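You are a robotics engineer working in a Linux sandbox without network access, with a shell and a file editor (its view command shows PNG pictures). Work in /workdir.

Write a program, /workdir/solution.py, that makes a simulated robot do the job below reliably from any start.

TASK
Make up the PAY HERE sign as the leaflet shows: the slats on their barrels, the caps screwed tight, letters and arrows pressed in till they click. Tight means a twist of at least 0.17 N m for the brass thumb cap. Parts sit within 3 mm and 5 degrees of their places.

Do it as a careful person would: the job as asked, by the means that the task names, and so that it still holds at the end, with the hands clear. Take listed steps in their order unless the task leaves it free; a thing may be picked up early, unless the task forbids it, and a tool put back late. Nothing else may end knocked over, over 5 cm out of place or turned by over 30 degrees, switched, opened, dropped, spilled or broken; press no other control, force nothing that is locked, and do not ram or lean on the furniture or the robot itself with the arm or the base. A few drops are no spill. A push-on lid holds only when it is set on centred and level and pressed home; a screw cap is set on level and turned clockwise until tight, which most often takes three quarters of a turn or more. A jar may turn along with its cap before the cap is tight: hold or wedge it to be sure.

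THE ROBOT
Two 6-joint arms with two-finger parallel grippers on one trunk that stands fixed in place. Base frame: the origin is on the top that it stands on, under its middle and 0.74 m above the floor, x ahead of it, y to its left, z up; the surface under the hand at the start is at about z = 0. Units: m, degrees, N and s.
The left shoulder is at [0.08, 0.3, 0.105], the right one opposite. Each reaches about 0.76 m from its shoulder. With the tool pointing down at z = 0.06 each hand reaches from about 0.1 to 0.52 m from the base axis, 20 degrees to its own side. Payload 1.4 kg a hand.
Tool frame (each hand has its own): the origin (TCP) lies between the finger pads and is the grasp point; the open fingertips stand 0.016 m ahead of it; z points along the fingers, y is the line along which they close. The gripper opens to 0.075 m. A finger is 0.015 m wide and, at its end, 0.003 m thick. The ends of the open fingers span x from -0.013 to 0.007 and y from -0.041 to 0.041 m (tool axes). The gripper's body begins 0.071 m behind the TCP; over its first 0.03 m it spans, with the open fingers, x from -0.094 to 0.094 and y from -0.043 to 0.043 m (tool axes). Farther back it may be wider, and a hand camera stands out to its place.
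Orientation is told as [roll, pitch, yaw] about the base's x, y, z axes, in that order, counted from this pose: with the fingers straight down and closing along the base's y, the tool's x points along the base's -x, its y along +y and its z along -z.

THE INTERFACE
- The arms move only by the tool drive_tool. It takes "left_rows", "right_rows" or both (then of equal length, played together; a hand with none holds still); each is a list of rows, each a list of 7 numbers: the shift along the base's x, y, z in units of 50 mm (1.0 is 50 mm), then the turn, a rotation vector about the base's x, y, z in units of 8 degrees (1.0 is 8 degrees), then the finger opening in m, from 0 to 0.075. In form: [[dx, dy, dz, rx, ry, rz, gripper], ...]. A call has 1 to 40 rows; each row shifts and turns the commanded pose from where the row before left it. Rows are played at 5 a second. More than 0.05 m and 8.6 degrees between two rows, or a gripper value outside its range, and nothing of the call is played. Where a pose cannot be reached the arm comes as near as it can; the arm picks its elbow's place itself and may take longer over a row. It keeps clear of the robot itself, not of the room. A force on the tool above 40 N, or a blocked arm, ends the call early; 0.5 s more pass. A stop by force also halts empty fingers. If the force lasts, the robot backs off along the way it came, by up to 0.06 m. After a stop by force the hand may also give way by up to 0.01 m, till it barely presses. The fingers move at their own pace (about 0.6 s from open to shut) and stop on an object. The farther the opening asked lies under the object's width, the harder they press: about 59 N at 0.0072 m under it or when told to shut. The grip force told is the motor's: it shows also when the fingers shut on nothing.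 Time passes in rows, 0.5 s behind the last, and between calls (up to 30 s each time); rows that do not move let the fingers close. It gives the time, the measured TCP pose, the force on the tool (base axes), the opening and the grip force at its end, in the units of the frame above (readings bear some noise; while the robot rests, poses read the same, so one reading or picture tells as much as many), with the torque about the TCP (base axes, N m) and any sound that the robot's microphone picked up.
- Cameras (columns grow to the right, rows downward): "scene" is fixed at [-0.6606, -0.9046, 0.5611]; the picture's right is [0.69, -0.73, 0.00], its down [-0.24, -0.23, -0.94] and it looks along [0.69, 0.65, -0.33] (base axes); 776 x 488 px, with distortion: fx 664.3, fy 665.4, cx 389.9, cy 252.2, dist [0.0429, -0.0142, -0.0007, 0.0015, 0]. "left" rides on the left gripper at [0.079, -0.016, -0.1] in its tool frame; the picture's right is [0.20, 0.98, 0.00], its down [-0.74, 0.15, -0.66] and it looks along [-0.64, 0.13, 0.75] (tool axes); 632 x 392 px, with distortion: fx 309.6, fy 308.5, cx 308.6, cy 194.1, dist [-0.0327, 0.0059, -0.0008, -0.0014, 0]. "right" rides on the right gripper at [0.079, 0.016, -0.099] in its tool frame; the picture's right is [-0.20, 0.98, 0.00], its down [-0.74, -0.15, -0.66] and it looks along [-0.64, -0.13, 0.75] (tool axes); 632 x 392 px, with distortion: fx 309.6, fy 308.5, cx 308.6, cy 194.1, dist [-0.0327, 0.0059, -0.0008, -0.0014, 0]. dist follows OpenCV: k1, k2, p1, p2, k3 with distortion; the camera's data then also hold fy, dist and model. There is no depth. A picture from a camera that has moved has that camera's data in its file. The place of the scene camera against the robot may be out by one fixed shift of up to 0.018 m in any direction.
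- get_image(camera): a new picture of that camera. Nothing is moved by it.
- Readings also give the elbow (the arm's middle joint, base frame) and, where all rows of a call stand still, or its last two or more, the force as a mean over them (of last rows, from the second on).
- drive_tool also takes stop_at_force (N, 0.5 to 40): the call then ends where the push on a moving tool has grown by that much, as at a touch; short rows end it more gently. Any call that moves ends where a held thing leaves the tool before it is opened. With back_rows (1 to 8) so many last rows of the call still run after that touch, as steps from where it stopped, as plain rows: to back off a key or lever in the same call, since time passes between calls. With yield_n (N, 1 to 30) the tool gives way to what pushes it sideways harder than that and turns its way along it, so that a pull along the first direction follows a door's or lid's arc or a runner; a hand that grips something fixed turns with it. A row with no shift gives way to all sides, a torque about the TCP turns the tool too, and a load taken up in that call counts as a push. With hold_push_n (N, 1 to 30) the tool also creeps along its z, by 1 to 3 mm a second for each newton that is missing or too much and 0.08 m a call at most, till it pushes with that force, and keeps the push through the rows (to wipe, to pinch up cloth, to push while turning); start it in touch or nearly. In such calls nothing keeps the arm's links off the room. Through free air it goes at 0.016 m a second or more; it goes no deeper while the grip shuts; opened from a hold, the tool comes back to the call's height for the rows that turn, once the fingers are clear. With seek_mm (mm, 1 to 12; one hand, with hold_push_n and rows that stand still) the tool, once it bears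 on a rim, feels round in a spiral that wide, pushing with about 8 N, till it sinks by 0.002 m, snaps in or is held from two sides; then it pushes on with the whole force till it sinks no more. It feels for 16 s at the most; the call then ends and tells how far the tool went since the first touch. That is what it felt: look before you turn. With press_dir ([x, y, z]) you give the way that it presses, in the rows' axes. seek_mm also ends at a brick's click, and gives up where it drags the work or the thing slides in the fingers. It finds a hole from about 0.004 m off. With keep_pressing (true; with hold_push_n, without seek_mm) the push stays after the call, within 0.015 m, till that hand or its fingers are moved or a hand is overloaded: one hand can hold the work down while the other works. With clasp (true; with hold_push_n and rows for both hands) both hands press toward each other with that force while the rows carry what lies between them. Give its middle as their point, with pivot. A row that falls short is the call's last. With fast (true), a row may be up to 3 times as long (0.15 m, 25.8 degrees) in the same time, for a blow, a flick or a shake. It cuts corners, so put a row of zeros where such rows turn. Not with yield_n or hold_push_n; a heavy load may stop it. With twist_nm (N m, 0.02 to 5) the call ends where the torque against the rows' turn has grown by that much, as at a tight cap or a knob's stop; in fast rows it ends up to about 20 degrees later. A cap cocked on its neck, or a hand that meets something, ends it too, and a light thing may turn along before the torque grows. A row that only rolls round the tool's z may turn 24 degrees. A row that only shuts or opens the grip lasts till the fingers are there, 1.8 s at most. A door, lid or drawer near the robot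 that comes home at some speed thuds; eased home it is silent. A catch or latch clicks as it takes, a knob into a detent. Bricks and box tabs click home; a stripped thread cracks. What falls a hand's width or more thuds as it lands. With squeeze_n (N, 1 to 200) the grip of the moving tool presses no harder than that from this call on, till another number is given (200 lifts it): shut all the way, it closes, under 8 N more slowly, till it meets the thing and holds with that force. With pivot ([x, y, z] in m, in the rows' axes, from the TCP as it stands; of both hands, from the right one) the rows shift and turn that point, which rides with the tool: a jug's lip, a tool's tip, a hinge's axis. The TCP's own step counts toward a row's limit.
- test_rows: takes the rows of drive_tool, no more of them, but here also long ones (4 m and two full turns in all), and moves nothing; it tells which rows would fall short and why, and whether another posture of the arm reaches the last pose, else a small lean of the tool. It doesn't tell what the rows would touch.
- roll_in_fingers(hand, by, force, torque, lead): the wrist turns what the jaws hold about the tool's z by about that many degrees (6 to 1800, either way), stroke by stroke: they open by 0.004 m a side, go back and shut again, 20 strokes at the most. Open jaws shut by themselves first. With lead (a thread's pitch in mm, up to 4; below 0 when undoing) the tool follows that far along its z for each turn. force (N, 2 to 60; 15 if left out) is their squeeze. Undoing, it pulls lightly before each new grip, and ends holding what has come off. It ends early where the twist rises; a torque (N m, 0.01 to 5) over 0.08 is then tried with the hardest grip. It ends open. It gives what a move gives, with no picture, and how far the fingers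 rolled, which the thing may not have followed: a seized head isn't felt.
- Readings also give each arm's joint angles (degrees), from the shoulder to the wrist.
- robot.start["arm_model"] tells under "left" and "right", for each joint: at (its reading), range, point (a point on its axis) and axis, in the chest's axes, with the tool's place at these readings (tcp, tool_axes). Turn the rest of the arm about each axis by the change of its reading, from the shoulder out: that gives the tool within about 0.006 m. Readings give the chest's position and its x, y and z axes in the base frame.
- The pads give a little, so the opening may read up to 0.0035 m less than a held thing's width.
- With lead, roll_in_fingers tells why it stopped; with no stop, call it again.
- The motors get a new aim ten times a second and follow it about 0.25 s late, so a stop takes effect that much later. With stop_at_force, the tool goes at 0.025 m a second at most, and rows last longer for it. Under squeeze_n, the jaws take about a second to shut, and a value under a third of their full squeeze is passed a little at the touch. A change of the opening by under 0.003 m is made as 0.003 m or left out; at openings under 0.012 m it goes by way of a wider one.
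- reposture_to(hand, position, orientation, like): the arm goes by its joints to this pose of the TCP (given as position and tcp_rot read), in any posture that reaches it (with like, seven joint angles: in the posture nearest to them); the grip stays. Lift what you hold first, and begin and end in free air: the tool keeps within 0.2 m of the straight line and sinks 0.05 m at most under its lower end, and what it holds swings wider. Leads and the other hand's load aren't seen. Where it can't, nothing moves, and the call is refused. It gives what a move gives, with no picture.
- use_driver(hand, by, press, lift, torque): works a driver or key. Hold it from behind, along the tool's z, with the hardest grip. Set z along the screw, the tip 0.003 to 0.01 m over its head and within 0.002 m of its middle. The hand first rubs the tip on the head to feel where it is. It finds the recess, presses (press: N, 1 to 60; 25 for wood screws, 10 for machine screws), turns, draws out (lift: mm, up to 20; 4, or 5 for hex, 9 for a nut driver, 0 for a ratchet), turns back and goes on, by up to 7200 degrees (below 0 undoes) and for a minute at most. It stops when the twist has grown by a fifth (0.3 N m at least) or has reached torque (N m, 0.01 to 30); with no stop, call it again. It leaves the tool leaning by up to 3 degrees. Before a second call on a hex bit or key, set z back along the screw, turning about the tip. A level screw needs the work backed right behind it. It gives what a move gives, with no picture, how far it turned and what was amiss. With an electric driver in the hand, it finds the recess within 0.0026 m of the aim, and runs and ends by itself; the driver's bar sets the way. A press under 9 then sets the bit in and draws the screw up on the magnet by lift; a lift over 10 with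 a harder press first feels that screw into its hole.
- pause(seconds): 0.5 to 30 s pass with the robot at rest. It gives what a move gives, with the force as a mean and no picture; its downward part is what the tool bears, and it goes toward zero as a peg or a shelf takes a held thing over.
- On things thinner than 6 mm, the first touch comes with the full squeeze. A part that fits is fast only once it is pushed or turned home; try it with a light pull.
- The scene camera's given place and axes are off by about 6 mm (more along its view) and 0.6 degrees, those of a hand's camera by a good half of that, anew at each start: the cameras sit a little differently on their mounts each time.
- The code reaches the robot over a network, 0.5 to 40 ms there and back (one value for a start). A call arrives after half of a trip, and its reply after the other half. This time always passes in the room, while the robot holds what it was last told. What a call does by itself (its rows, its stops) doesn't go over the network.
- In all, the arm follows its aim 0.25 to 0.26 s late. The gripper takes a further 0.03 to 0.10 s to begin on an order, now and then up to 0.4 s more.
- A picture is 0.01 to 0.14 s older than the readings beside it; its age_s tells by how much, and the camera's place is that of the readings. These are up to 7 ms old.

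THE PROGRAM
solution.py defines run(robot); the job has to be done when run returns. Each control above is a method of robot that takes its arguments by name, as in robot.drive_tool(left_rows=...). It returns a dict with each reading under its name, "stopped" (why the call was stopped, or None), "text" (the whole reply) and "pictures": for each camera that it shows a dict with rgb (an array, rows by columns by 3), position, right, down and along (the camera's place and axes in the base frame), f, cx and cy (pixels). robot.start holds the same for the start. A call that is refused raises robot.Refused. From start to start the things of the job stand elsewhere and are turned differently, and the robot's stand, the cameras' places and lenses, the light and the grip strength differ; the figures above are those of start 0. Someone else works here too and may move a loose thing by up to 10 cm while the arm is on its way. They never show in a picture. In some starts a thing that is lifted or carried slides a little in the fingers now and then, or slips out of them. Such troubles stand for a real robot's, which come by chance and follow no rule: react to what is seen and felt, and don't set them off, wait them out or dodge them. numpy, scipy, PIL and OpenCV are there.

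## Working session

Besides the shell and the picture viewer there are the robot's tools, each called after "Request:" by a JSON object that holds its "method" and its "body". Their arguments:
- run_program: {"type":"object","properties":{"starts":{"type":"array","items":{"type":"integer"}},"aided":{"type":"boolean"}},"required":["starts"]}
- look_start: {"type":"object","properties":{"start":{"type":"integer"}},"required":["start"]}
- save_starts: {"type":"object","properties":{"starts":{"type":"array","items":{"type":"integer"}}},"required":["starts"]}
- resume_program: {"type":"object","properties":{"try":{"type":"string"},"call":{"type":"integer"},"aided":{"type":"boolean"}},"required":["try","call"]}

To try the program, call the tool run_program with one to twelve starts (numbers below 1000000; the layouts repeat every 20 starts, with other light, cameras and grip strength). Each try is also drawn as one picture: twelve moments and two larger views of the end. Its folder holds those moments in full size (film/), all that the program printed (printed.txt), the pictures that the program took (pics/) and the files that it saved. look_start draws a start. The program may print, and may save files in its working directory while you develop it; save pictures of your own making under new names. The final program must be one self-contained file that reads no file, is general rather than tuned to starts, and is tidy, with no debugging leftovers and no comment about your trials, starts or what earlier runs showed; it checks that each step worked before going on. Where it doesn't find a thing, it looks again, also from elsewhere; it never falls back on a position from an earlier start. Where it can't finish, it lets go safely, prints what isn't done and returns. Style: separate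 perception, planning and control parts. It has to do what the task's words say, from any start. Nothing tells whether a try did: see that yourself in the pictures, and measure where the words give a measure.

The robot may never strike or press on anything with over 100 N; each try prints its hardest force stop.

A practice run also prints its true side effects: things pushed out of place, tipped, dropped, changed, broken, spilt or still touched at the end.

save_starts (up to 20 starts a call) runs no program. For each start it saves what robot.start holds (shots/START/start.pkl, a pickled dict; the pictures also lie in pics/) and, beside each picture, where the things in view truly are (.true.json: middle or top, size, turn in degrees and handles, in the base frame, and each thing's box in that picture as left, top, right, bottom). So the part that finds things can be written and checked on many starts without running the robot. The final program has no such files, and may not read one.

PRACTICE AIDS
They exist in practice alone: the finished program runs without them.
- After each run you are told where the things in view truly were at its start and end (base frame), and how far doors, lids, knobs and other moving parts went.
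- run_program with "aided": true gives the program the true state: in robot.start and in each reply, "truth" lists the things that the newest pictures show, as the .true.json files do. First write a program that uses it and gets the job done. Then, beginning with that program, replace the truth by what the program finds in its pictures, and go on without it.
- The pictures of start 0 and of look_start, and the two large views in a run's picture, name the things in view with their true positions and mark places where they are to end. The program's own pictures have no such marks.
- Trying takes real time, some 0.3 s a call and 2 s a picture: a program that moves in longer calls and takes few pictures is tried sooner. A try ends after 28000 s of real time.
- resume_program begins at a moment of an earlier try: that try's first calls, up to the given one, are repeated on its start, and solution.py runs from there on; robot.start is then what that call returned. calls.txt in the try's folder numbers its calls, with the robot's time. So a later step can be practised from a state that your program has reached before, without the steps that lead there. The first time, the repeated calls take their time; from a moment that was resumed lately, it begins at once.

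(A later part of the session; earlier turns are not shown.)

```bash
cd /workdir; cat src/45_estimator.py; cat dev/ed.py
```

```text
# =====================================================================
# Perception: where the hands, the plate and the slats truly are
#
# The readings come from the motors and are off by some degrees. A Kalman
# filter learns each arm's errors from pictures of the plate and the slats.
# =====================================================================

OFFSETS, PLAY, SAG, MOUNT, STAND, DRIFT = slice(0, 6), 6, slice(7, 10), slice(10, 16), slice(16, 22), slice(22, 28)
ARM_SPREAD = np.r_[np.array([0.6, 0.7, 0.5, 2.5, 1.5, 2.2, 0.06, 0.2, 0.1, 0.3]) * DEG, spread(1.8, 3.6, 0.35, 0.35),
                   np.array([10, 3, 2.5]) * MM, np.array([0.4, 1.0, 0.1]) * DEG, spread(0.5, 0.5, 0.15, 0.15)]
USUAL_PLAY = 0.12 * DEG
LANDMARKS = ("plate",) + SLATS


class Estimator:
    def __init__(self):
        size = len(ARM_SPREAD)
        self.errors = {hand: np.zeros(size) for hand in HANDS}
        self.poses = {}
        self.place = {hand: slice(i * size, (i + 1) * size) for i, hand in enumerate(HANDS)}
        self.place.update({name: slice(2 * size + 6 * i, 2 * size + 6 * i + 6) for i, name in enumerate(LANDMARKS)})
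        self.P = np.diag(np.r_[ARM_SPREAD, ARM_SPREAD, np.zeros(6 * len(LANDMARKS))] ** 2)
        self.last_q = {}

    @staticmethod
    def _joint_errors(q, lag, errors):
        result = np.zeros(q.shape) + errors[OFFSETS]
        result[..., 0] -= (USUAL_PLAY + errors[PLAY]) * lag
        result[..., 1:4] += errors[SAG] * (np.sin(np.cumsum(q[..., 1:4], axis=-1) - (0, ELBOW_BEND, 0)) - (0, 1, 0))
        return result

    @staticmethod
    def _stand(hand, errors):
        return pose(None, BASE[hand]) @ step(errors[STAND]) @ pose(None, -BASE[hand])

    def tool(self, hand, q, lag, errors=None):
        """The true pose of the tool at the joint readings q."""
        errors = self.errors[hand] if errors is None else errors
        return self._stand(hand, errors) @ forward(hand, q + self._joint_errors(q, lag, errors)) @ step(errors[DRIFT])

    def joints(self, hand, T, lag=0.0):
        """The joint readings at which the tool truly has the pose T, or an array of poses."""
        errors = self.errors[hand]
        q = inverse(hand, inv(self._stand(hand, errors)) @ T @ inv(step(errors[DRIFT])), 8 * DEG)
        return q - self._joint_errors(q - errors[OFFSETS], lag, errors)

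    def limits(self, hand):
        """The least and the greatest joint readings; a joint that reads too little meets its stop sooner."""
        offsets = self.errors[hand][OFFSETS]
        return np.maximum(JOINT_LOW, JOINT_LOW + 1 * DEG - offsets), np.minimum(JOINT_HIGH,
                                                                                JOINT_HIGH - 1 * DEG - offsets)

    def mount(self, hand, errors=None):
        return CAMERA_MOUNT[hand] @ step((self.errors[hand] if errors is None else errors)[MOUNT])

    def camera(self, view, errors=None):
        return self.tool(view.hand, view.q, view.lag, errors) @ self.mount(view.hand, errors)

    def refresh(self, view):
        view.camera, view.mount = self.camera(view), self.mount(view.hand)

    def admit(self, view):
        """Takes up a new picture: what the model leaves unexplained fades with the way gone."""
        way = norm(view.q - self.last_q.get(view.hand, view.q))
        self.last_q[view.hand] = view.q
        kept = 0.85 * np.exp(-way / (25 * DEG))
        drift = np.arange(len(self.P))[self.place[view.hand]][DRIFT]
        self.errors[view.hand][DRIFT] *= kept
        self.P[drift] *= kept
        self.P[:, drift] *= kept
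        self.P[drift, drift] += (1 - kept ** 2) * ARM_SPREAD[DRIFT] ** 2
        self.refresh(view)

    def put(self, name, T, sigma):
        """Sets a landmark anew."""
        self.poses[name] = T
        self.P[self.place[name]] = self.P[:, self.place[name]] = 0
        self.loosen([name], sigma)

    def loosen(self, names, sigma):
        """Allows for these landmarks having moved, all as one."""
        share = np.zeros((len(self.P), 6))
        for name in names:
            share[self.place[name]] = adjoint(inv(self.poses[name]) @ self.poses[names[0]]) * sigma
        self.P += share @ share.T

    def unsettle(self, hand, sigma):
        """Allows for the hand being further off than the model of its errors explains."""
        drift = np.arange(len(self.P))[self.place[hand]][DRIFT]
        self.P[drift, drift] += sigma ** 2

    def _predict(self, view, name):
        """A landmark's pose in the camera (the fingers', for name None) and its derivative by the state."""
        H = np.zeros((6, len(self.P)))
        arm = H[:, self.place[view.hand]]
        if name is None:
            X = inv(self.mount(view.hand))
            arm[:, MOUNT] = -adjoint(inv(X))
            return X, H
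        camera = self.camera(view)
        X = inv(camera) @ self.poses[name]
        for k, nudge in enumerate(np.eye(len(ARM_SPREAD)) * 1e-6):
            D = inv(camera) @ self.camera(view, self.errors[view.hand] + nudge)
            arm[:, k] = np.array([*D[:3, 3], D[2, 1], D[0, 2], D[1, 0]]) / 1e-6
        H = -adjoint(inv(X)) @ H
        H[:, self.place[name]] = np.eye(6)
        return X, H

    def expect(self, view, name):
        """The expected pose in the camera, with its covariance."""
        X, H = self._predict(view, name)
        return X, H @ self.P @ H.T + np.eye(6) * 1e-10

    def surprise(self, view, name, fit):
        X, covariance = self.expect(view, name)
        miss = fit.weight @ difference(fit.X, X) + fit.misfit
        return float(miss @ np.linalg.solve(fit.weight @ covariance @ fit.weight.T + np.eye(6), miss))

    def observe(self, view, name, fit):
        taken = np.zeros(len(self.P))
        for _ in range(2):
            X, H = self._predict(view, name)
            H = fit.weight @ H
            gain = self.P @ H.T @ np.linalg.inv(H @ self.P @ H.T + np.eye(6))
            change = gain @ (H @ taken - fit.weight @ difference(fit.X, X) - fit.misfit) - taken
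            taken += change
            for hand in HANDS:
                self.errors[hand] += change[self.place[hand]]
            for mark in self.poses:
                self.poses[mark] = self.poses[mark] @ step(change[self.place[mark]])
        rest = np.eye(len(self.P)) - gain @ H
        self.P = rest @ self.P @ rest.T + gain @ gain.T
        self.refresh(view)


def sub(f,a,b,n=1):
    f='/workdir/src/'+f if not f.startswith('/') else f
    s=open(f).read(); assert s.count(a)>=1,(f,a); assert n!=1 or s.count(a)==1,(f,a,s.count(a)); open(f,'w').write(s.replace(a,b))
def between(f,a,b,new):
    f='/workdir/src/'+f; s=open(f).read(); i=s.index(a); j=s.index(b,i) if b else len(s); open(f,'w').write(s[:i]+new+s[j:])
```

```bash
cd /workdir; cat src/50_finding.py
```

```text
# =====================================================================
# Perception: finding things without knowing where they are
# =====================================================================

def disc(diameter):
    size = int(diameter) // 2 * 2 + 1
    return cv2.getStructuringElement(cv2.MORPH_ELLIPSE, (size, size))


@dataclass
class Grid:
    """A level raster; rows run along x and columns along y."""
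    corner: np.ndarray
    shape: tuple
    pace: float

    def points(self, z):
        cells = np.moveaxis(np.indices(self.shape), 0, -1) * self.pace + self.corner
        return np.dstack([cells, np.full(self.shape, z)])

    def cells(self, points):
        return np.round((np.asarray(points)[..., :2] - self.corner) / self.pace).astype(int)

    def value(self, image, points):
        cells = np.clip(self.cells(points), 0, np.array(self.shape) - 1)
        return image[cells[..., 0], cells[..., 1]]

    def hull(self, points, margin=0.0):
        """The mask of the cells under the points' hull."""
        mask = np.zeros(self.shape, np.uint8)
        outline = cv2.convexHull(self.cells(points)[:, ::-1].astype(np.int32))
        cv2.fillConvexPoly(mask, outline, 1)
        cv2.polylines(mask, [outline], True, 1, int(2 * margin / self.pace) + 1)
        return mask > 0


BENCH = Grid(np.array([-0.15, -0.9]), (240, 450), 0.004)
FINE = Grid(BENCH.corner, (480, 900), 0.002)


def steep(view, points):
    """Which points the camera looks down on, from not too far."""
    sight = view.camera[:3, 3] - points
    return (sight[..., 2] > 0.5 * norm(sight)) & (norm(sight) < 0.55)


def from_above(view, image, grid, z, cover):
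    """The image laid out on the grid at the height z, and where it is known."""
    points = grid.points(z)
    inside = apply(inv(view.camera), points)
    return view.sample(image, view.project(inside)), view.shows(cover, inside) & steep(view, points)


def table_colour(views):
    """The commonest pale colour ahead of the robot."""
    ahead = Grid(np.array([0.1, -0.5]), (40, 100), 0.01)
    colours = np.vstack([colour[known] for colour, known in (
        from_above(view, view.rgb, ahead, 0, view.cover(grow=6)) for view in views)]).astype(np.float32) + 1
    pale = colours[colours.max(axis=1) < 1.45 * colours.min(axis=1)]
    return np.median(pale[pale[:, 1] > 0.7 * np.percentile(pale[:, 1], 75)], axis=0)


def dark_spots(view, cover, z):
    """Where on a top at the height z there are small black discs."""
    red = view.colours(0.7)[..., 0]
    around = cv2.morphologyEx(red, cv2.MORPH_OPEN, disc(3))
    around = cv2.morphologyEx(around, cv2.MORPH_CLOSE, disc(np.clip(4.5 / (view.camera[2, 3] - z), 11, 41)))
    dark = ((red < 0.62 * around) & (around > 0.35)).astype(np.uint8)
    _, _, stats, centres = cv2.connectedComponentsWithStats(dark)
    width, height, area = stats[1:, 2:].T
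    good = (area >= 4) & (area > 0.5 * width * height) & (width < 2.5 * height) & (height < 2.5 * width)
    if not good.any():
        return np.zeros((0, 2))
    points = view.ground(centres[1:][good], z)
    return points[steep(view, points) & view.shows(cover, apply(inv(view.camera), points)), :2]


def slat_guesses(slat, spots, count=3):
    """Poses that lay the slat's holes on the most spots, each as x, y, yaw and scale."""
    holes = np.vstack([peg_holes(slat), [(-STUD_X, 0), (STUD_X, 0)]]) @ (1, 1j)
    spots = spots[:90] @ (1, 1j)
    a, b = np.triu_indices(len(holes), 1)
    i, j = np.nonzero(np.abs(np.abs(spots[:, None] - spots) - 0.11) < 0.06)
    factor = (spots[j] - spots[i])[:, None] / (holes[b] - holes[a])
    pair, model = np.nonzero(np.abs(np.abs(factor) - 1) < 0.08)
    factor = factor[pair, model]
    origin = spots[i[pair]] - factor * holes[a[model]]
    if not len(origin):
        return []
    laid = origin[:, None] + factor[:, None] * holes
    miss, nearest = cKDTree(np.c_[spots.real, spots.imag]).query(np.dstack([laid.real, laid.imag]),
                                                                 distance_upper_bound=0.003)
    merit = np.clip(1 - (miss / 0.004) ** 2, 0, 1).sum(axis=1)
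    guesses = []
    while len(guesses) < count and merit.max() > 4.2:
        best = np.argmax(merit)
        met = np.isfinite(miss[best])
        turned, middle = np.polyfit(holes[met], spots[nearest[best, met]], 1)
        guesses.append((middle.real, middle.imag, np.angle(turned), abs(turned)))
        merit[(np.abs(origin - middle) < 0.01) & (np.abs(factor - turned) < 0.2)] = merit[best] = 0
    return guesses


def find_slat(view, slat, heights):
    """The slat's fit in this picture, found by the pattern of its holes at about one of these heights."""
    eye, cover = view.camera[:3, 3], view.cover()
    for z in heights:
        for x, y, yaw, scale in slat_guesses(slat, dark_spots(view, cover, z)):
            T = flat(*(eye + (np.array([x, y, z]) - eye) / scale), yaw)
            fit = fit_edges(view, functools.partial(model_edges, slat), inv(view.camera) @ T,
                            spread(5, 10, 4, 3), cover,
                            (4, 3, 2, 1.5, 1.5))
            if fit and fit.found > 0.7 and fit.shown > 0.3:
                return fit
    return None


def plate_guess(views):
    """The rough pose of the biggest green patch; its far side is the top, unless the marks show on the near one."""
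    votes = np.zeros(BENCH.shape)
    for view in views:
        colour, known = from_above(view, view.colours(1.5), BENCH, PLATE_SIZE[2], view.cover())
        green = (colour[..., 1] > 1.25 * colour[..., 0]) & (colour[..., 1] > 0.2)
        votes += known * np.where(green, 1, -0.6)
    patch = cv2.morphologyEx((votes > 0).astype(np.uint8), cv2.MORPH_OPEN, np.ones((2, 2), np.uint8))
    count, labels, stats, _ = cv2.connectedComponentsWithStats(cv2.morphologyEx(patch, cv2.MORPH_CLOSE, disc(5)))
    if count < 2:
        return None
    points = BENCH.points(0)[labels == 1 + np.argmax(stats[1:, cv2.CC_STAT_AREA])][:, :2]
    middle, size, angle = cv2.minAreaRect(points.astype(np.float32))
    if abs(max(size) - PLATE_SIZE[0]) > 0.04 or abs(min(size) - PLATE_SIZE[1]) > 0.04:
        return None
    yaw = (angle * DEG + (np.pi / 2 if size[0] < size[1] else 0)) % np.pi
    near, far = (flat(*middle, PLATE_SIZE[2], yaw - turned) for turned in (0, np.pi))
    marks = [sum(best_match(view, lambda eye: PLATE_MARKS, inv(view.camera) @ jiggled(T, 0.008, 0.001),
                            view.cover())[1] ** 3
                 for view in views) for T in (near, far)]
    return near if marks[0] > 1.5 * marks[1] else far


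def slid_match(view, edges, T, cover, reach=0.115, pace=0.0012):
    """Slides a flat model about from the pose T; the best score of its edges in the picture, and the pose with it."""
    span, half = int(reach / pace), np.abs(edges.points[:, :2]).max(axis=0) + reach + 2 * pace
    grid = Grid(-half, tuple((2 * half / pace).astype(int) + 1), pace)
    score, levels = np.zeros((2 * span + 1, 2 * span + 1), np.float32), np.round(edges.points[:, 2] / 0.004)
    for layer in (edges[levels == level] for level in np.unique(levels)):
        points = apply(T, grid.points(layer.points[:, 2].mean()))
        inside = apply(inv(view.camera), points)
        known = view.shows(cover, inside) & steep(view, points)
        slopes = np.gradient(view.sample(view.colours(0.8), view.project(inside)), axis=(0, 1))
        for (i, j), outward, mix in zip(grid.cells(layer.points), np.float32(layer.outward), np.float32(layer.mix)):
            window = np.s_[i - span:i + span + 1, j - span:j + span + 1]
            if known[window].any():
                slope = slopes[0][window] * outward[0] + slopes[1][window] * outward[1]
                change = slope @ mix if mix.any() else 0.3 * np.abs(slope) @ np.ones(3, np.float32)
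                score += known[window] * (np.clip(np.tanh(25 * change), -0.3, 1) - 0.25)
    return float(score.max()), T @ flat(*(np.array(np.unravel_index(np.argmax(score), score.shape)) - span) * pace, 0)


def leaflet_pose(grey):
    """Where the leaflet stands, told by its foot: a long dark line between the table and the paler paper."""
    along = np.linspace(-0.5, 0.5, 40) * (LEAFLET_WIDTH - 0.02)
    ends = [(x, side * (LEAFLET_WIDTH / 2 + inward), -np.sign(inward) / 12) for x in (0.012, 0.02, 0.028)
            for side in (-1, 1) for inward in (-0.02, -0.012, 0.016, 0.024)]
    pattern = np.array([(x, y, weight / 40) for y in along for x, weight in ((-0.016, 0.6), (-0.004, -2), (0.012, 1.4))] + ends)
    middles = Grid(np.array([0.35, -0.4]), (90, 200), BENCH.pace).points(0)[..., :2].reshape(-1, 2)
    best = (0.15, None)
    for yaw in np.arange(-12, 12.1, 1) * DEG:
        score = BENCH.value(grey, middles[:, None] + pattern[:, :2] @ rz(yaw)[:2, :2].T) @ pattern[:, 2]
        if score.max() > best[0]:
            best = (score.max(), flat(*middles[np.argmax(score)], 0, yaw))
    return best[1]


def leaflet_edges(eye):
    """The leaflet's two sides: of its flat foot if seen from outside, else of its leaning sheet."""
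    sides = []
    for side in (-1, 1):
        corner = np.array([0, side * LEAFLET_WIDTH / 2, 0])
        way = (1, 0, 0) if (eye - corner)[1] * side > 0 else (np.sin(LEAFLET_LEAN), 0, np.cos(LEAFLET_LEAN))
        sides.append(line_edges(corner, corner + 0.1 * np.array(way), (0, side, 0), 0.004, LIGHT_FALLS))
    return Edges.join(sides)


def centred_leaflet(views, T):
    """The leaflet's pose, shifted along its foot till its sides meet the pictures'."""
    shifts = np.arange(-0.02, 0.0201, 0.001)
    scores = np.zeros(len(shifts))
    for view in views:
        cover = view.cover()
        for k, shift in enumerate(shifts):
            X = inv(view.camera) @ T @ flat(0, shift, 0)
            edges = leaflet_edges(inv(X)[:3, 3])
            seen = view.shows(cover, apply(X, edges.points))
            scores[k] += np.sum(seen * np.tanh(view.change(*view.trace(edges, X), edges.mix) / 5))
    return T @ flat(0, shifts[np.argmax(np.convolve(scores, np.ones(3), "same"))], 0)


def fixed_heights(views, flat_things):
    """The height map of what stands on the bench and is no part: boxes, leaflet, letter holder and the robot's feet."""
    total, seen, brown = np.zeros(BENCH.shape), np.zeros(BENCH.shape), np.ones(BENCH.shape, bool)
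    for view in views:
        colour, known = from_above(view, view.colours(1.0), BENCH, 0, view.cover(grow=6))
        total, seen = total + known * colour[..., 1], seen + known
        brown &= ~known | (colour[..., 0] > 1.3 * colour[..., 2])
    taken = np.any([BENCH.hull(points, 0.016) for points in flat_things], axis=0)
    brown = cv2.morphologyEx((brown & (seen > 0) & ~taken).astype(np.uint8), cv2.MORPH_CLOSE, disc(3))
    count, labels = cv2.connectedComponents(cv2.morphologyEx(brown, cv2.MORPH_OPEN, np.ones((2, 2), np.uint8)))
    spots = np.vstack([dark_spots(view, view.cover(), PEGBOARD_HEIGHT) for view in views])
    holes = np.bincount(BENCH.value(labels, spots), minlength=count)
    cells = BENCH.points(0)
    heights = np.zeros(BENCH.shape)
    for label in range(1, count):
        patch = cells[labels == label][:, :2].astype(np.float32)
        area = len(patch) * BENCH.pace ** 2
        if holes[label] > 12 and 0.02 < area < 0.05:
            heights[BENCH.hull(cv2.boxPoints(cv2.minAreaRect(patch)))] = PEGBOARD_HEIGHT
        elif area > 0.003:
            heights[BENCH.hull(patch) if area < 0.07 else labels == label] = BOX_HEIGHT
    grey = np.where((seen > 0) & ~taken & (heights == 0), total / np.maximum(seen, 1), 1.0)
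    leaflet = leaflet_pose(np.clip(grey, 0.55, 1.4))
    cells = FINE.points(0)
    heights = BENCH.value(heights, cells).astype(np.float32)
    if leaflet is not None:
        behind, aside, _ = np.moveaxis(apply(inv(centred_leaflet(views, leaflet)), cells), -1, 0)
        under = (behind > -0.004) & (np.abs(aside) < LEAFLET_WIDTH / 2 + 0.001)
        heights[under] = np.minimum(0.02 + behind[under] / np.tan(LEAFLET_LEAN), 0.35)
    for hand in HANDS:
        offset = cells - BASE[hand]
        heights[(np.abs(offset[..., 0]) < 0.04) & (np.abs(offset[..., 1]) < 0.105)] = 0.004
        heights[norm(offset[..., :2]) < 0.045] = 0.16
    heights[norm(cells[..., :2]) < 0.056] = 0.04
    heights[(cells[..., 0] < 0) & (np.abs(cells[..., 1]) < 0.03)] = 0.06
    return heights


def part_tint(colour, kind):
    """How much each pixel has the colour of this kind of part."""
    red, green, blue = np.moveaxis(colour, -1, 0) + 0.03
    if kind in BRASS:
        return (np.minimum(red, green) - blue) / (green + blue)
    return (red - green) / (red + green) if kind == "arrow" else blue / 2


def part_seeds(view, mask):
    """Points where the picture has a small white, red or brass patch within the mask, each with the kinds it may be."""
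    colour = view.colours(1.0)
    per_metre = view.focal[0] / max(view.camera[2, 3] - 0.02, 0.1)
    white = tuple(kind for kind in LETTERS if kind != "arrow")
    seeds = []
    for kinds, width, least, contrast in ((white, 0.022, 0.8, 0.085), (("arrow",), 0.045, 0.6, 0.1), (BRASS, 0.042, 0.6, 0.11)):
        tint = part_tint(colour, kinds[0])
        size = int(width * per_metre)
        patches = cv2.morphologyEx(tint, cv2.MORPH_TOPHAT, np.ones((size, size), np.uint8)) > contrast
        patches &= mask & (tint > {white: 0.5, ("arrow",): 0.19, BRASS: 0.17}[kinds])
        patches = cv2.morphologyEx(patches.astype(np.uint8), cv2.MORPH_OPEN, disc(0.0035 * per_metre))
        _, _, stats, centres = cv2.connectedComponentsWithStats(patches)
        centres = centres[1:][stats[1:, cv2.CC_STAT_AREA] > least * 1e-4 * per_metre ** 2]
        points = view.ground(centres, 0.016) if len(centres) else []
        seeds += [(point, kinds) for point in points if steep(view, point)]
    return seeds


STENCIL, STENCIL_YAWS = Grid(np.full(2, -0.030), (41, 41), 0.0015), np.arange(0, 360, 7.5) * DEG


@functools.lru_cache(maxsize=None)
def stencils(kind):
    """For each yaw, +1 inside the letter and -1 in a band around it."""
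    fine = Grid(STENCIL.corner - 0.0005, (123, 123), 0.0005)
    result = []
    for yaw in STENCIL_YAWS:
        shape = np.zeros(fine.shape, np.uint8)
        cv2.fillPoly(shape,
                     [fine.cells(ring @ rz(yaw)[:2, :2].T)[:, ::-1].astype(np.int32) for ring in OUTLINES[kind]], 1)
        signed = 2.0 * shape - cv2.dilate(shape, disc(17))
        result.append(cv2.resize(signed, STENCIL.shape, interpolation=cv2.INTER_AREA).ravel())
    return np.array(result, np.float32)


def letter_guesses(view, point, kinds, z, count=3):
    """The kinds, places and yaws whose stencils agree best with the picture round this point."""
    patch = Grid(point[:2] + STENCIL.corner - 10 * STENCIL.pace, (61, 61), STENCIL.pace)
    tint = view.sample(part_tint(view.colours(0.8), kinds[0]), view.pixels(patch.points(z)))
    windows = np.lib.stride_tricks.sliding_window_view(tint, STENCIL.shape).reshape(21 * 21, -1).T
    guesses = []
    for kind in kinds:
        signed = stencils(kind)
        weight = np.abs(signed) / np.abs(signed).sum(axis=1, keepdims=True)
        centred = np.sign(signed) - np.sum(weight * np.sign(signed), axis=1, keepdims=True)
        variance = (weight @ windows ** 2 - (weight @ windows) ** 2 + 1e-4) * np.sum(weight * centred ** 2,
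                                                                                     axis=1)[:, None]
        agreement = (weight * centred) @ windows / np.sqrt(variance)
        for _ in range(2):
            turned, window = np.unravel_index(np.argmax(agreement), agreement.shape)
            middle = point[:2] + (np.array(divmod(window, 21)) - 10) * STENCIL.pace
            guesses.append((float(agreement.max()), kind, *middle, STENCIL_YAWS[turned]))
            agreement[np.abs(wrap(STENCIL_YAWS - STENCIL_YAWS[turned])) < 40 * DEG] = -1
    guesses.sort(reverse=True)
    return [guess[1:] for guess in guesses[:count] if guess[0] > max(0.5, guesses[0][0] - 0.12)]


def stance_guesses(view, kind, pixel, floor, cover, count=5):
    """The poses, in any stance on a top of this height, whose edges agree best with the picture round this pixel."""
    per_mm = MM * view.focal[0] / norm(view.ground(pixel, floor + 0.015)[0] - view.camera[:3, 3])
    soft, matches = view.softened(1.2 * per_mm), []
    for stance in stances(kind):
        heights = apply(stance, corners(kind))[:, 2]
        x, y, _ = view.ground(pixel, floor + (heights.mean() + heights.max()) / 2)[0]
        for yaw in np.arange(0, 360, 12 if kind in LETTERS or overturn(stance) == 1 else 360) * DEG:
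            poses = inv(view.camera) @ jiggled(flat(x, y, floor, yaw), 0.016, 0.002) @ stance
            matches.append(best_match(soft, functools.partial(toppled_edges, kind, stance[2, :3]), poses,
                                      cover, 4 / per_mm))
    return [view.camera @ X for X, _ in sorted(matches, key=lambda match: -match[1])[:count]]


def measure(view, kind, guess, cover, shift=0.003, give=1):
    """The pose and fit of a part that lies near the pose guess; give widens what is allowed in height and tilt."""
    on_slat = kind in BRASS and guess[2, 3] > PLATE_SIZE[2] + SLAT_TOP   # brass mirrors the wood
    edges_from = (functools.partial(toppled_edges, kind, guess[2, :3]) if overturn(guess) else
                  functools.partial(outline_edges if on_slat else model_edges, kind))
    level = pose(guess[:3, :3].T, middle_of(kind))
    pace = max(1.3 * norm((guess - view.camera)[:3, 3]) / view.focal[0], shift / 10)
    yaws = np.arange(-6, 7, 3) * DEG if kind in LETTERS or overturn(guess) == 1 else (0,)
    start, _ = best_match(view, edges_from,
                          inv(view.camera) @ jiggled(guess @ level, shift, pace, yaws) @ inv(level), cover)
    lever = adjoint(level) * spread(5, 0.6 * give, (2.6 if tilt_of(guess) > 8 * DEG else 0.7) * give ** 0.4, 8)
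    fit = fit_edges(view, edges_from, start, lever @ lever.T, cover, (3, 2, 1.5) if give == 1 else (5, 3, 2, 1.5))
    return (view.camera @ fit.X, fit) if fit else (guess, None)


def underside_evidence(view, kind, T, cover):
    """How strongly the picture speaks for or against the pegs or the hole that would show in the pose T."""
    X = inv(view.camera) @ T
    edges = underside_edges(kind, inv(X)[:3, 3])
    edges = edges[view.shows(cover, apply(X, edges.points))]
    if len(edges) < 4:
        return 0.0
    pixels, normals = view.trace(edges, X)
    contrast = np.median(edge_search(view, pixels, normals, edges.mix,
                                     1.5)[1]) / np.median(norm(view.sample(view.colours(2), pixels)))
    return float(np.log(np.clip(contrast / (5.5 if kind in BRASS else 2), 0.4, 4))) * len(edges) / 20


def shows_brass(view, T, cover):
    """Whether the picture has brass round the point T rather than steel; None if it does not tell."""
    points = apply(T, at_height(np.vstack([(0, 0), circle(0.0015, 6), circle(0.003, 10)]), 0))
    inside = apply(inv(view.camera), points)
    if not np.all(view.shows(cover, inside) & steep(view, points) & (norm(inside) < 0.35)):
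        return None
    tints = np.sort(part_tint(view.sample(view.colours(0.6), view.project(inside)), "cap"))
    log('    stud tint', tints[:3] * 100, norm(inside[0]))  #D
    return True if tints[1] > 0.21 else False if tints[1] < 0.05 else None


def quality(fit):
    if fit is None:
        return 0.0
    return fit.found * min(1.0, 0.1 + fit.shown) - 0.3 * max(0.0, fit.scatter - 0.2) - min(0.1, 0.002 * fit.strain)


PAD_MIDDLE = pose(None, (0, 0, 0.011))


def in_fingers(view, kind, last, anchor, firm=True):
    """How a held part sits in the tool's axes, and whether it has slid from the pose anchor; None if it is not seen."""
    edges_from, cover, camera = functools.partial(outline_edges, kind), view.cover(grow=2), inv(view.mount)

    def fit_from(start, prior, sigma):
        lever = adjoint(inv(prior) @ PAD_MIDDLE) * np.r_[sigma[:3] * MM, sigma[3:] * DEG]
        return fit_edges(view, edges_from, camera @ start, lever @ lever.T, cover, (6, 4, 3, 2, 1.5), camera @ prior)

    def merit(fit):
        return fit.found - 0.003 * fit.strain if fit and fit.found > 0.5 else -1

    loose = np.array([3, 0.4, 3, 0.6, 6, 0.8] if firm else [3, 1.5, 3, 6, 6, 6])
    steady = fit_from(last, anchor, np.array([1, 0.4, 0.6, 0.6, 1.5 if kind in SLATS + LEANING else 0.7, 0.8])
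                      if firm else loose)
    slid = None
    if merit(steady) < 0.88:
        swings = np.linspace(-1, 1, 13) * (9 if kind in SLATS else 24) * DEG
        slides = np.array([pose(ry(swing), (x * MM, 0, z * MM))
                           for x in range(-9, 10) for swing in swings for z in range(-6, 7, 2)])
        start = inv(camera) @ best_match(view, edges_from,
                                         camera @ PAD_MIDDLE @ slides @ inv(PAD_MIDDLE) @ last, cover)[0]
        slid = fit_from(start, blend(start, last, 0.3), loose)
    log('    in_fingers', kind, *[f and (round(f.found, 2), round(f.strain)) for f in (steady, slid)], slid and mm(difference(PAD_MIDDLE, view.mount @ slid.X @ inv(last) @ PAD_MIDDLE)))  #D
    if merit(slid) > max(merit(steady) + 0.15, 0.6):
        return view.mount @ slid.X, True
    return (view.mount @ steady.X, False) if merit(steady) > 0.3 else None
```

```bash
cd /workdir; cat src/55_world.py
```

```text
# =====================================================================
# Perception: the state of the bench
# =====================================================================

@dataclass(eq=False)
class Slot:
    """A part's place in the finished sign, given in the axes of the plate or of a slat."""
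    kind: str
    carrier: str
    offset: np.ndarray
    done: bool = False


@dataclass(eq=False)
class Part:
    kind: str
    pose: np.ndarray
    quality: float = 1.0

    @property
    def body(self):
        return apply(self.pose, corners(self.kind))


def sign_steps():
    """The places of the sign, step by step in the leaflet's order."""
    return [[Slot("barrel", "plate", flat(*stud, BARREL_HEIGHT)) for stud in STUDS],
            [Slot(slat, "plate", flat(0, ROW_Y[slat], SLAT_TOP)) for slat in SLATS],
            [Slot("cap", "plate", flat(*stud, SLAT_TOP + CAP_HEIGHT)) for stud in STUDS],
            *([Slot(kind, slat, flat(letter_x(slat, i), 0, LETTER_BODY)) for i, kind in enumerate(ROWS[slat])]
              for slat in SLATS)]


SPOTS = Grid(np.array([-0.09, -0.81]), (28, 55), 0.03).points(0.01).reshape(-1, 3)
SPOTS = SPOTS[np.min([norm(SPOTS - base) for base in BASE.values()], axis=0) < 0.64]


def clearness(view, camera, cover):
    """How well each spot of the bench would show, from 0 to 1, if this view's camera had that pose."""
    inside = apply(inv(camera), SPOTS)
    free = (view.sample(cover, view.project(inside), cv2.INTER_NEAREST, HIDDEN) < HIDDEN) & (inside[:, 2] > 0.02)
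    return free * (camera[2, 3] > 0.55 * norm(inside)) * np.clip((0.55 - norm(inside)) / 0.2, 0, 1)


class World:
    def __init__(self):
        self.estimator = Estimator()
        self.steps = sign_steps()
        self.slots = sum(self.steps, [])
        self.loose = []                     # small parts that lie about
        self.astray = set(LANDMARKS)        # landmarks that are in the fingers or have to be looked for
        self.seen = set()                   # landmarks that the last picture showed
        self.mislaid = set()                # the kinds of which a part has been lost sight of
        self.doubt = np.ones(len(SPOTS))    # for each spot, how likely it hides something
        self.fixed = np.zeros(FINE.shape, np.float32)
        self.white, self.last_view = {}, {}

    # ----- what is where

    def place_of(self, slot):
        return self.estimator.poses[slot.carrier] @ slot.offset

    def landmarks(self):
        """The landmarks whose places are known; the plate counts even while it has to be looked at again."""
        return [name for name in self.estimator.poses if name == "plate" or name not in self.astray]

    def sign(self):
        """The landmarks that are one piece with the plate."""
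        return ["plate"] + [slot.kind for slot in self.slots if slot.done and slot.kind in SLATS]

    def studs(self):
        return [apply(self.estimator.poses["plate"],
                      np.vstack([at_height(circle(STUD_RADIUS, 8, stud), z) for z in (0, STUD_LENGTH)]))
                for stud in STUDS if "plate" in self.estimator.poses]

    def fitted(self):
        """The small parts that are fast in their slots."""
        return [Part(slot.kind, self.place_of(slot)) for slot in self.slots if slot.done and slot.kind not in SLATS]

    def bodies(self, without=None):
        """Clouds of points round everything that belongs to the job."""
        things = [Part(name, self.estimator.poses[name])
                  for name in self.landmarks() if not without or name != without.kind]
        return [part.body for part in things + self.loose + self.fitted() if part is not without] + self.studs()

    def heights(self, without=None):
        heights = self.fixed.copy()
        for body in self.bodies(without):
            area = FINE.hull(body)
            heights[area] = np.maximum(heights[area], body[:, 2].max())
        return heights

    def stock(self):
        """The parts that are known to lie about."""
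        return self.loose + [Part(name, self.estimator.poses[name])
                             for name in self.landmarks() if name not in self.sign()]

    def missing(self):
        """The kinds of which too few have been found."""
        wanted = Counter(slot.kind for slot in self.slots if not slot.done)
        return set(wanted - Counter(part.kind for part in self.stock())) | (self.astray & {"plate"})

    def floor(self, x, y, without=None):
        """The height of the top at this place, and whether it has holes for pegs."""
        floor = float(FINE.value(self.fixed, (x, y)))
        floor = floor if floor < PEGBOARD_HEIGHT + 0.001 else 0.0
        holed = floor > PEGBOARD_HEIGHT - 0.001
        for name in set(self.landmarks()) - {without}:
            T = self.estimator.poses[name]
            if np.all(np.abs(apply(inv(T), (x, y, 0))[:2]) < footprint(name).max(axis=0)) and T[2, 3] > floor:
                floor, holed = T[2, 3], name in SLATS
        return floor, holed

    def floors_behind(self, view, pixel):
        """The heights of the tops on which a part may lie that shows at this pixel."""
        return {round(self.floor(*view.ground(pixel, z)[0, :2] + aside)[0], 3)
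                for z in (0.015, PLATE_SIZE[2] + SLAT_TOP + 0.012) for aside in circle(0.01, 4)}

    def rests(self, kind, x, y, yaw):
        """The poses in which a part commonly lies at this place."""
        floor, holed = self.floor(x, y, kind)
        poses = [stances(kind)[0]] + [flat(0, 0, HEIGHT[kind])] * (kind in LEANING) + [flat(0, 0, LETTER_BODY)] * (holed and kind in LETTERS)
        return [pose(rz(yaw) @ T[:3, :3], (x, y, floor + T[2, 3])) for T in poses]

    def heights_in(self, slot, T):
        """How high a part with the pose T stands over its seat, at each of its holes or pegs."""
        points = [(-STUD_X, 0), (STUD_X, 0)] if slot.kind in SLATS else PEGS.get(slot.kind, [(0, 0)])
        return apply(inv(self.place_of(slot)) @ T, at_height(points, 0))[:, 2]

    def sits_in(self, slot, T):
        """Whether a part with the pose T has gone onto the studs or into the holes of this slot."""
        T_in_slot = inv(self.place_of(slot)) @ T
        order = {"H": 2, "barrel": 360, "cap": 360}.get(slot.kind, 1)
        return (norm(T_in_slot[:2, 3]) < 0.0035 and abs(wrap(yaw_of(T_in_slot) * order)) < order * 5 * DEG
                and tilt_of(T_in_slot) < 12 * DEG
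                and np.all(np.abs(self.heights_in(slot, T)) < LEAD_IN[slot.kind] - 0.0015))

    def slot_under(self, part):
        """The open slot that this part has gone into, if any."""
        return next((slot for slot in self.slots if slot.kind == part.kind and not slot.done
                     and slot.carrier in self.sign() and self.sits_in(slot, part.pose)), None)

    # ----- changes

    def remove(self, part):
        if part.kind in LANDMARKS:
            self.astray.add(part.kind)
        elif part in self.loose:
            self.loose.remove(part)

    def add(self, part):
        if part.kind in SLATS:
            self.estimator.put(part.kind, part.pose, spread(2, 2, 0.6, 1))
            self.astray.discard(part.kind)
        else:
            self.loose.append(part)

    def fill(self, slot, part):
        slot.done = True
        if part in self.loose:
            self.loose.remove(part)

    def mislay(self, part, where):
        """Notes that a thing has to be looked for, most likely near this point."""
        self.remove(part)
        self.mislaid.add(part.kind)
        self.doubt += 0.1 + 6 * np.exp(-0.5 * (norm(SPOTS[:, :2] - where[:2]) / 0.08) ** 2)

    # ----- plate and slats

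    def set_out(self, views):
        """Learns the arms' errors and the whole bench from the first pictures."""
        estimator = self.estimator
        for hand in HANDS:
            self.white[hand] = table_colour([view for view in views if view.hand == hand])
        for view in views:
            view.white, self.last_view[view.hand] = self.white[view.hand], view
            estimator.admit(view)
            self.check_mount(view)
            for slat in SLATS:
                self.find_slat(view, slat, on_table=True)
        self.find_plate(views)
        for view in views:
            estimator.admit(view)
            self.follow(view, set(self.landmarks()) & {"plate"}, ())
        self.fixed = fixed_heights(views, [Part(name, estimator.poses[name]).body for name in self.landmarks()])
        for view in views:
            self.spot_parts(view)

    def check_mount(self, view):
        X, covariance = self.estimator.expect(view, None)
        fit = fit_edges(view, functools.partial(finger_edges, opening=view.opening), X, covariance,
                        np.full(view.rgb.shape[:2], -1, np.float32), (10, 6, 3, 2, 1.5))
        if fit and fit.found > 0.88:
            self.estimator.observe(view, None, fit.weakened(3))

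    def find_slat(self, view, slat, on_table=False):
        fit = find_slat(view, slat, SLAT_SIZE[2] + np.arange(1 if on_table else 3) * 0.025)
        if fit is None:
            return False
        if slat in self.astray or self.estimator.surprise(view, slat, fit) > 80:
            T = view.camera @ fit.X
            if on_table or T[2, 3] < SLAT_SIZE[2] + 0.004 and tilt_of(T) < 2 * DEG:
                self.estimator.put(slat, flat(*T[:2, 3], SLAT_SIZE[2], yaw_of(T)), spread(50, 0.1, 0.03, 10))
            else:
                self.estimator.put(slat, T, spread(50, 20, 10, 10))
            self.astray.discard(slat)
        self.estimator.observe(view, slat, fit)
        return True

    def find_plate(self, views):
        """Finds the bare plate by its colour."""
        guess = plate_guess(views) if self.sign() == ["plate"] else None
        if guess is not None:
            self.estimator.put("plate", guess, spread(5, 0.1, 0.03, 1.5))
            self.astray.discard("plate")

    def edges_of(self, name, eye):
        """The edges of a landmark, with those of the letters on it."""
        letters = [model_edges(slot.kind, apply(inv(slot.offset), eye)).placed(slot.offset)[::3]
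                   for slot in self.slots if slot.done and slot.carrier == name and slot.kind in LETTERS]
        return Edges.join([model_edges(name, eye)] + letters)

    def fit_landmark(self, view, name, held):
        """A landmark's fit near where it is expected; None if too little of it would show."""
        cover = view.cover(self.bodies(without=Part(name, None)) + list(held), grow=4)
        edges_from = functools.partial(self.edges_of, name)
        X, covariance = self.estimator.expect(view, name)
        sure = np.sqrt(np.trace(covariance[:3, :3])) < 0.003
        fit = fit_edges(view, edges_from, X, covariance, cover, (4, 3, 2, 1.5) if sure else (8, 6, 4, 3, 2, 1.5))
        if fit and fit.soundness < 0.75 and name in SLATS:
            wide = fit_edges(view, edges_from, X, covariance + np.diag(spread(3, 1, 0.3, 0.8) ** 2), cover,
                             (10, 7, 4, 3, 2, 1.5))
            fit = wide if wide and wide.soundness > 0.8 and wide.crosswise.sum() > 14 else fit
        if fit and name == "plate":
            fit = fit.weakened(1.7)
        fit and log('  track', name, round(fit.found, 2), len(fit.met), 'x', int(fit.crosswise.sum()), len(fit.crosswise), 'sur', round(self.estimator.surprise(view, name, fit)))  #D
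        fit and log_fit(view, name, fit.X)  #D
        return fit if fit and len(fit.met) >= 25 else None

    def follow(self, view, names, held):
        """Learns from the landmarks where they and the hand are. Tells whether the sign is where it was expected,
        or None if the picture leaves that open.

        The plate's dark, parallel edges are easily mistaken for one another, so only a slat may bring a surprise."""
        estimator, sign = self.estimator, self.sign()
        pinned = missed = 0
        for name in sorted(names, key=lambda name: (name == "plate", name)):
            fit = self.fit_landmark(view, name, held)
            if fit is None:
                continue
            if name in SLATS and fit.soundness > 0.75 and fit.crosswise.sum() > 14:
                for _ in range(6):
                    if estimator.surprise(view, name, fit) > 30:
                        estimator.loosen(sign if name in sign else [name], spread(1.2, 0.1, 0.05, 0.3))
                        estimator.unsettle(view.hand, spread(0.8, 0.8, 0.25, 0.25))
            if fit.soundness > 0.6 and estimator.surprise(view, name, fit) < 45:
                estimator.observe(view, name, fit)
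                self.seen.add(name)
                pinned += fit.crosswise.sum() * (name in sign)
            elif fit.soundness < 0.48:
                missed += len(fit.met) * (name in sign)
        return True if pinned >= 12 and pinned > missed / 4 else False if missed >= 45 else None

    def find_sign(self, view, held):
        """Looks for the sign round where it was, and moves it to where the picture shows it beyond doubt."""
        estimator, sign = self.estimator, self.sign()
        poses, covariance = dict(estimator.poses), estimator.P.copy()
        edges = Edges.join([self.edges_of(name, np.array([0, 0, 1.0])).placed(inv(poses["plate"]) @ poses[name])
                            for name in sign])
        for yaws in ((0,), (-4.5, -3, -1.5, 1.5, 3, 4.5)):
            score, T = max((slid_match(view, edges, poses["plate"] @ pose(rz(yaw * DEG)), view.cover(held))
                            for yaw in yaws),
                           key=lambda match: match[0])
            log('  slid', round(score), mm(inv(poses["plate"]) @ T))  #D
            if score < 15:
                break
            estimator.poses.update({name: T @ inv(poses["plate"]) @ poses[name] for name in sign})
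            estimator.loosen(sign, spread(3, 0, 0, 1))
            fits = [fit for name in sign[1:] or sign if (fit := self.fit_landmark(view, name, held))]
            if (fits and min(fit.soundness for fit in fits) > 0.7 and sum(fit.crosswise.sum() for fit in fits) > 16
                    and sum(fit.met.sum() - fit.crosswise.sum() for fit in fits) > 16):
                self.follow(view, sign, held)
                return True
            estimator.poses, estimator.P = dict(poses), covariance.copy()
        return False

    def track(self, view, held):
        """Follows the landmarks, and looks for the sign if it is not where it was."""
        self.seen = set()
        shows = self.follow(view, self.landmarks(), held)
        if "plate" not in self.estimator.poses or shows is None and "plate" not in self.astray:
            return
        if shows or self.find_sign(view, held):
            self.astray.discard("plate")
        elif "plate" not in self.astray:
            self.mislay(Part("plate", None), self.estimator.poses["plate"][:3, 3])

    def take_in(self, view, held=()):
        """Takes up a new picture; held are clouds of points in the tool's axes."""
        view.white, self.last_view[view.hand] = self.white[view.hand], view
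        self.estimator.admit(view)
        self.track(view, [apply(view.tool, points) for points in held])

    # ----- small parts

    def capped(self, view, slot):
        """Whether there is a cap on this slot's stud; None if the picture does not tell."""
        if not self.seen & set(self.sign()):
            return None
        return shows_brass(view, raised(self.place_of(slot), LEAD_IN["cap"] - CAP_HEIGHT), view.cover(grow=5))

    def find_again(self, view, part):
        """Measures a part anew and tells whether it lies as it did; if it is gone, notes what else the picture shows."""
        if part.kind in SLATS:
            found = part.kind in self.seen or self.find_slat(view, part.kind)
            T = self.estimator.poses[part.kind]
        elif part.kind == "cap" and (slot := self.slot_under(part)):
            found = self.capped(view, slot) is not False
            T = raised(self.place_of(slot), self.heights_in(slot, part.pose)[0])
        else:
            T, found = self.measured(view, part)
        if not found:
            self.mislay(part, part.pose[:3, 3])
            self.spot_parts(view)
            return False
        T, before = likest(part.kind, T, part.pose), part.pose
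        part.pose = T
        return gap(T, before) < 0.022 and angle_between(T, before) < 18 * DEG

    def measured(self, view, part):
        """The pose of a small part near where it was, and whether the picture bears it out."""
        cover = view.cover(self.bodies(without=part))
        T, fit = measure(view, part.kind, part.pose, cover, 0.005)
        log('    near', part.kind, fit and (round(fit.found, 2), round(fit.shown, 2), round(fit.strain)))  #D
        if not fit or fit.found < 0.8:
            pixel = view.pixels(apply(part.pose, middle_of(part.kind)))
            others = [measure(view, part.kind, part.pose, cover, 0.018, give=5),
                      self.in_any_stance(view, part.kind, pixel, cover)]
            log('    wider', *[(round(quality(f), 2), round(tilt_of(S) / DEG)) for S, f in others])  #D
            T, fit = max([(T, fit)] + [other for other in others if quality(other[1]) > max(0.6, quality(fit) + 0.06)],
                         key=lambda option: quality(option[1]))
        log('    measured', part.kind, fit and (round(fit.found, 2), round(fit.shown, 2), round(fit.strain)), mm(difference(part.pose, T)))  #D
        fit and log_fit(view, part.kind, fit.X)  #D
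        found = fit is not None and fit.found > 0.6
        return self.right_way_round(view, part.kind, T, cover) if found else T, found

    def right_way_round(self, view, kind, T, cover):
        """The pose T, or the one with face and underside swapped if the picture and the height speak for that."""
        def evidence(S):
            floor, holed = self.floor(*S[:2, 3])
            off = min(abs(apply(S, points)[:, 2].min() - floor)
                      for points in [extremes(kind), corners(kind)][:1 + holed])
            return underside_evidence(view, kind, S, cover) - 150 * np.clip(off - 0.003, 0, 0.003)

        if kind not in ("P", "R", "barrel") and evidence(flipped(kind, T)) > evidence(T) + 0.15:
            log('    flipped', kind, 180 - tilt_of(T) / DEG, evidence(flipped(kind, T)), evidence(T))  #D
            T = measure(view, kind, flipped(kind, T), cover, give=5)[0]
        return levelled(kind, T)

    def in_any_stance(self, view, kind, pixel, cover):
        """The best pose and fit of a part that shows at this pixel and may have toppled."""
        options = [measure(view, kind, guess, cover, give=give) for floor in self.floors_behind(view, pixel)
                   for guess in stance_guesses(view, kind, pixel, floor, cover) for give in (1, 5)]
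        return max(options, key=lambda option: quality(option[1]))

    def guesses(self, view, point, kinds):
        """The kinds and poses of the parts that may show as the patch at this point."""
        pixel = view.pixels(point)
        if kinds == BRASS:
            for kind in kinds:
                x, y, _ = view.ground(pixel, self.floor(*point[:2])[0] + 0.6 * HEIGHT[kind])[0]
                yield kind, self.rests(kind, x, y, 0.0)[0]
            return
        z = self.rests("E", *point[:2], 0)[-1][2, 3]
        for kind, x, y, yaw in letter_guesses(view, view.ground(pixel, z)[0], kinds, z):
            for T in self.rests(kind, x, y, yaw):
                yield kind, pose(T[:3, :3], view.ground(view.pixels(np.array([x, y, z])), T[2, 3])[0])

    def identify(self, view, point, kinds, cover, toppled):
        """The part that explains the patch at this point best, be it low on the bench or up on a slat of the sign.
        Parts of the kinds toppled may lie in any stance."""
        high = view.ground(view.pixels(point), PLATE_SIZE[2] + SLAT_TOP + 0.012)[0]
        points = [point] + [high] * bool(self.floor(*high[:2])[0] > SLAT_TOP)
        options = [(kind, *measure(view, kind, guess, cover, 0.006 if kind in BRASS else 0.003))
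                   for point in points for kind, guess in self.guesses(view, point, kinds)]
        if all(quality(fit) < 0.9 for *_, fit in options):
            options += [(kind, *self.in_any_stance(view, kind, view.pixels(point), cover))
                        for kind in toppled & set(kinds)]
        kind, T, fit = max(options, key=lambda option: quality(option[2]), default=(None, None, None))
        return Part(kind, self.right_way_round(view, kind, T, cover) if kind in toppled else T, quality(fit))

    def spot_caps(self, view):
        """Adds the caps that have come to sit on the studs of the sign, and returns all that do."""
        slots = [slot for slot in self.slots if slot.kind == "cap" and not slot.done and set(SLATS) < set(self.sign())]
        for slot in slots:
            if slot not in map(self.slot_under, self.loose) and self.capped(view, slot):
                self.add(Part("cap", raised(self.place_of(slot), THREAD_LENGTH)))
        return [part for part in self.loose if slots and self.slot_under(part) in slots]

    def spot_parts(self, view):
        """Adds the loose parts that this picture shows."""
        self.doubt *= 1 - 0.85 * clearness(view, view.camera, view.cover(grow=15))
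        cover, placed = view.cover(self.studs()), self.fitted() + self.spot_caps(view)
        for point, kinds in part_seeds(view, view.cover([part.body for part in placed]) < 0):
            known = [part for part in self.loose if norm(part.pose[:2, 3] - point[:2]) < 0.022 and part.kind in kinds]
            if FINE.value(self.fixed, point) > 0.03 or any(part.quality > 0.96 for part in known):
                continue
            part = self.identify(view, point, kinds, cover, self.missing() & self.mislaid)
            if part.quality < 0.66 or any(norm((other.pose - part.pose)[:3, 3]) < 0.02 for other in placed):
                continue
            rivals = [other for other in self.loose if gap(other.pose, part.pose) < 0.018 and other not in placed]
            if all(part.quality > other.quality for other in rivals):
                self.loose = [other for other in self.loose if other not in rivals] + [part]
```

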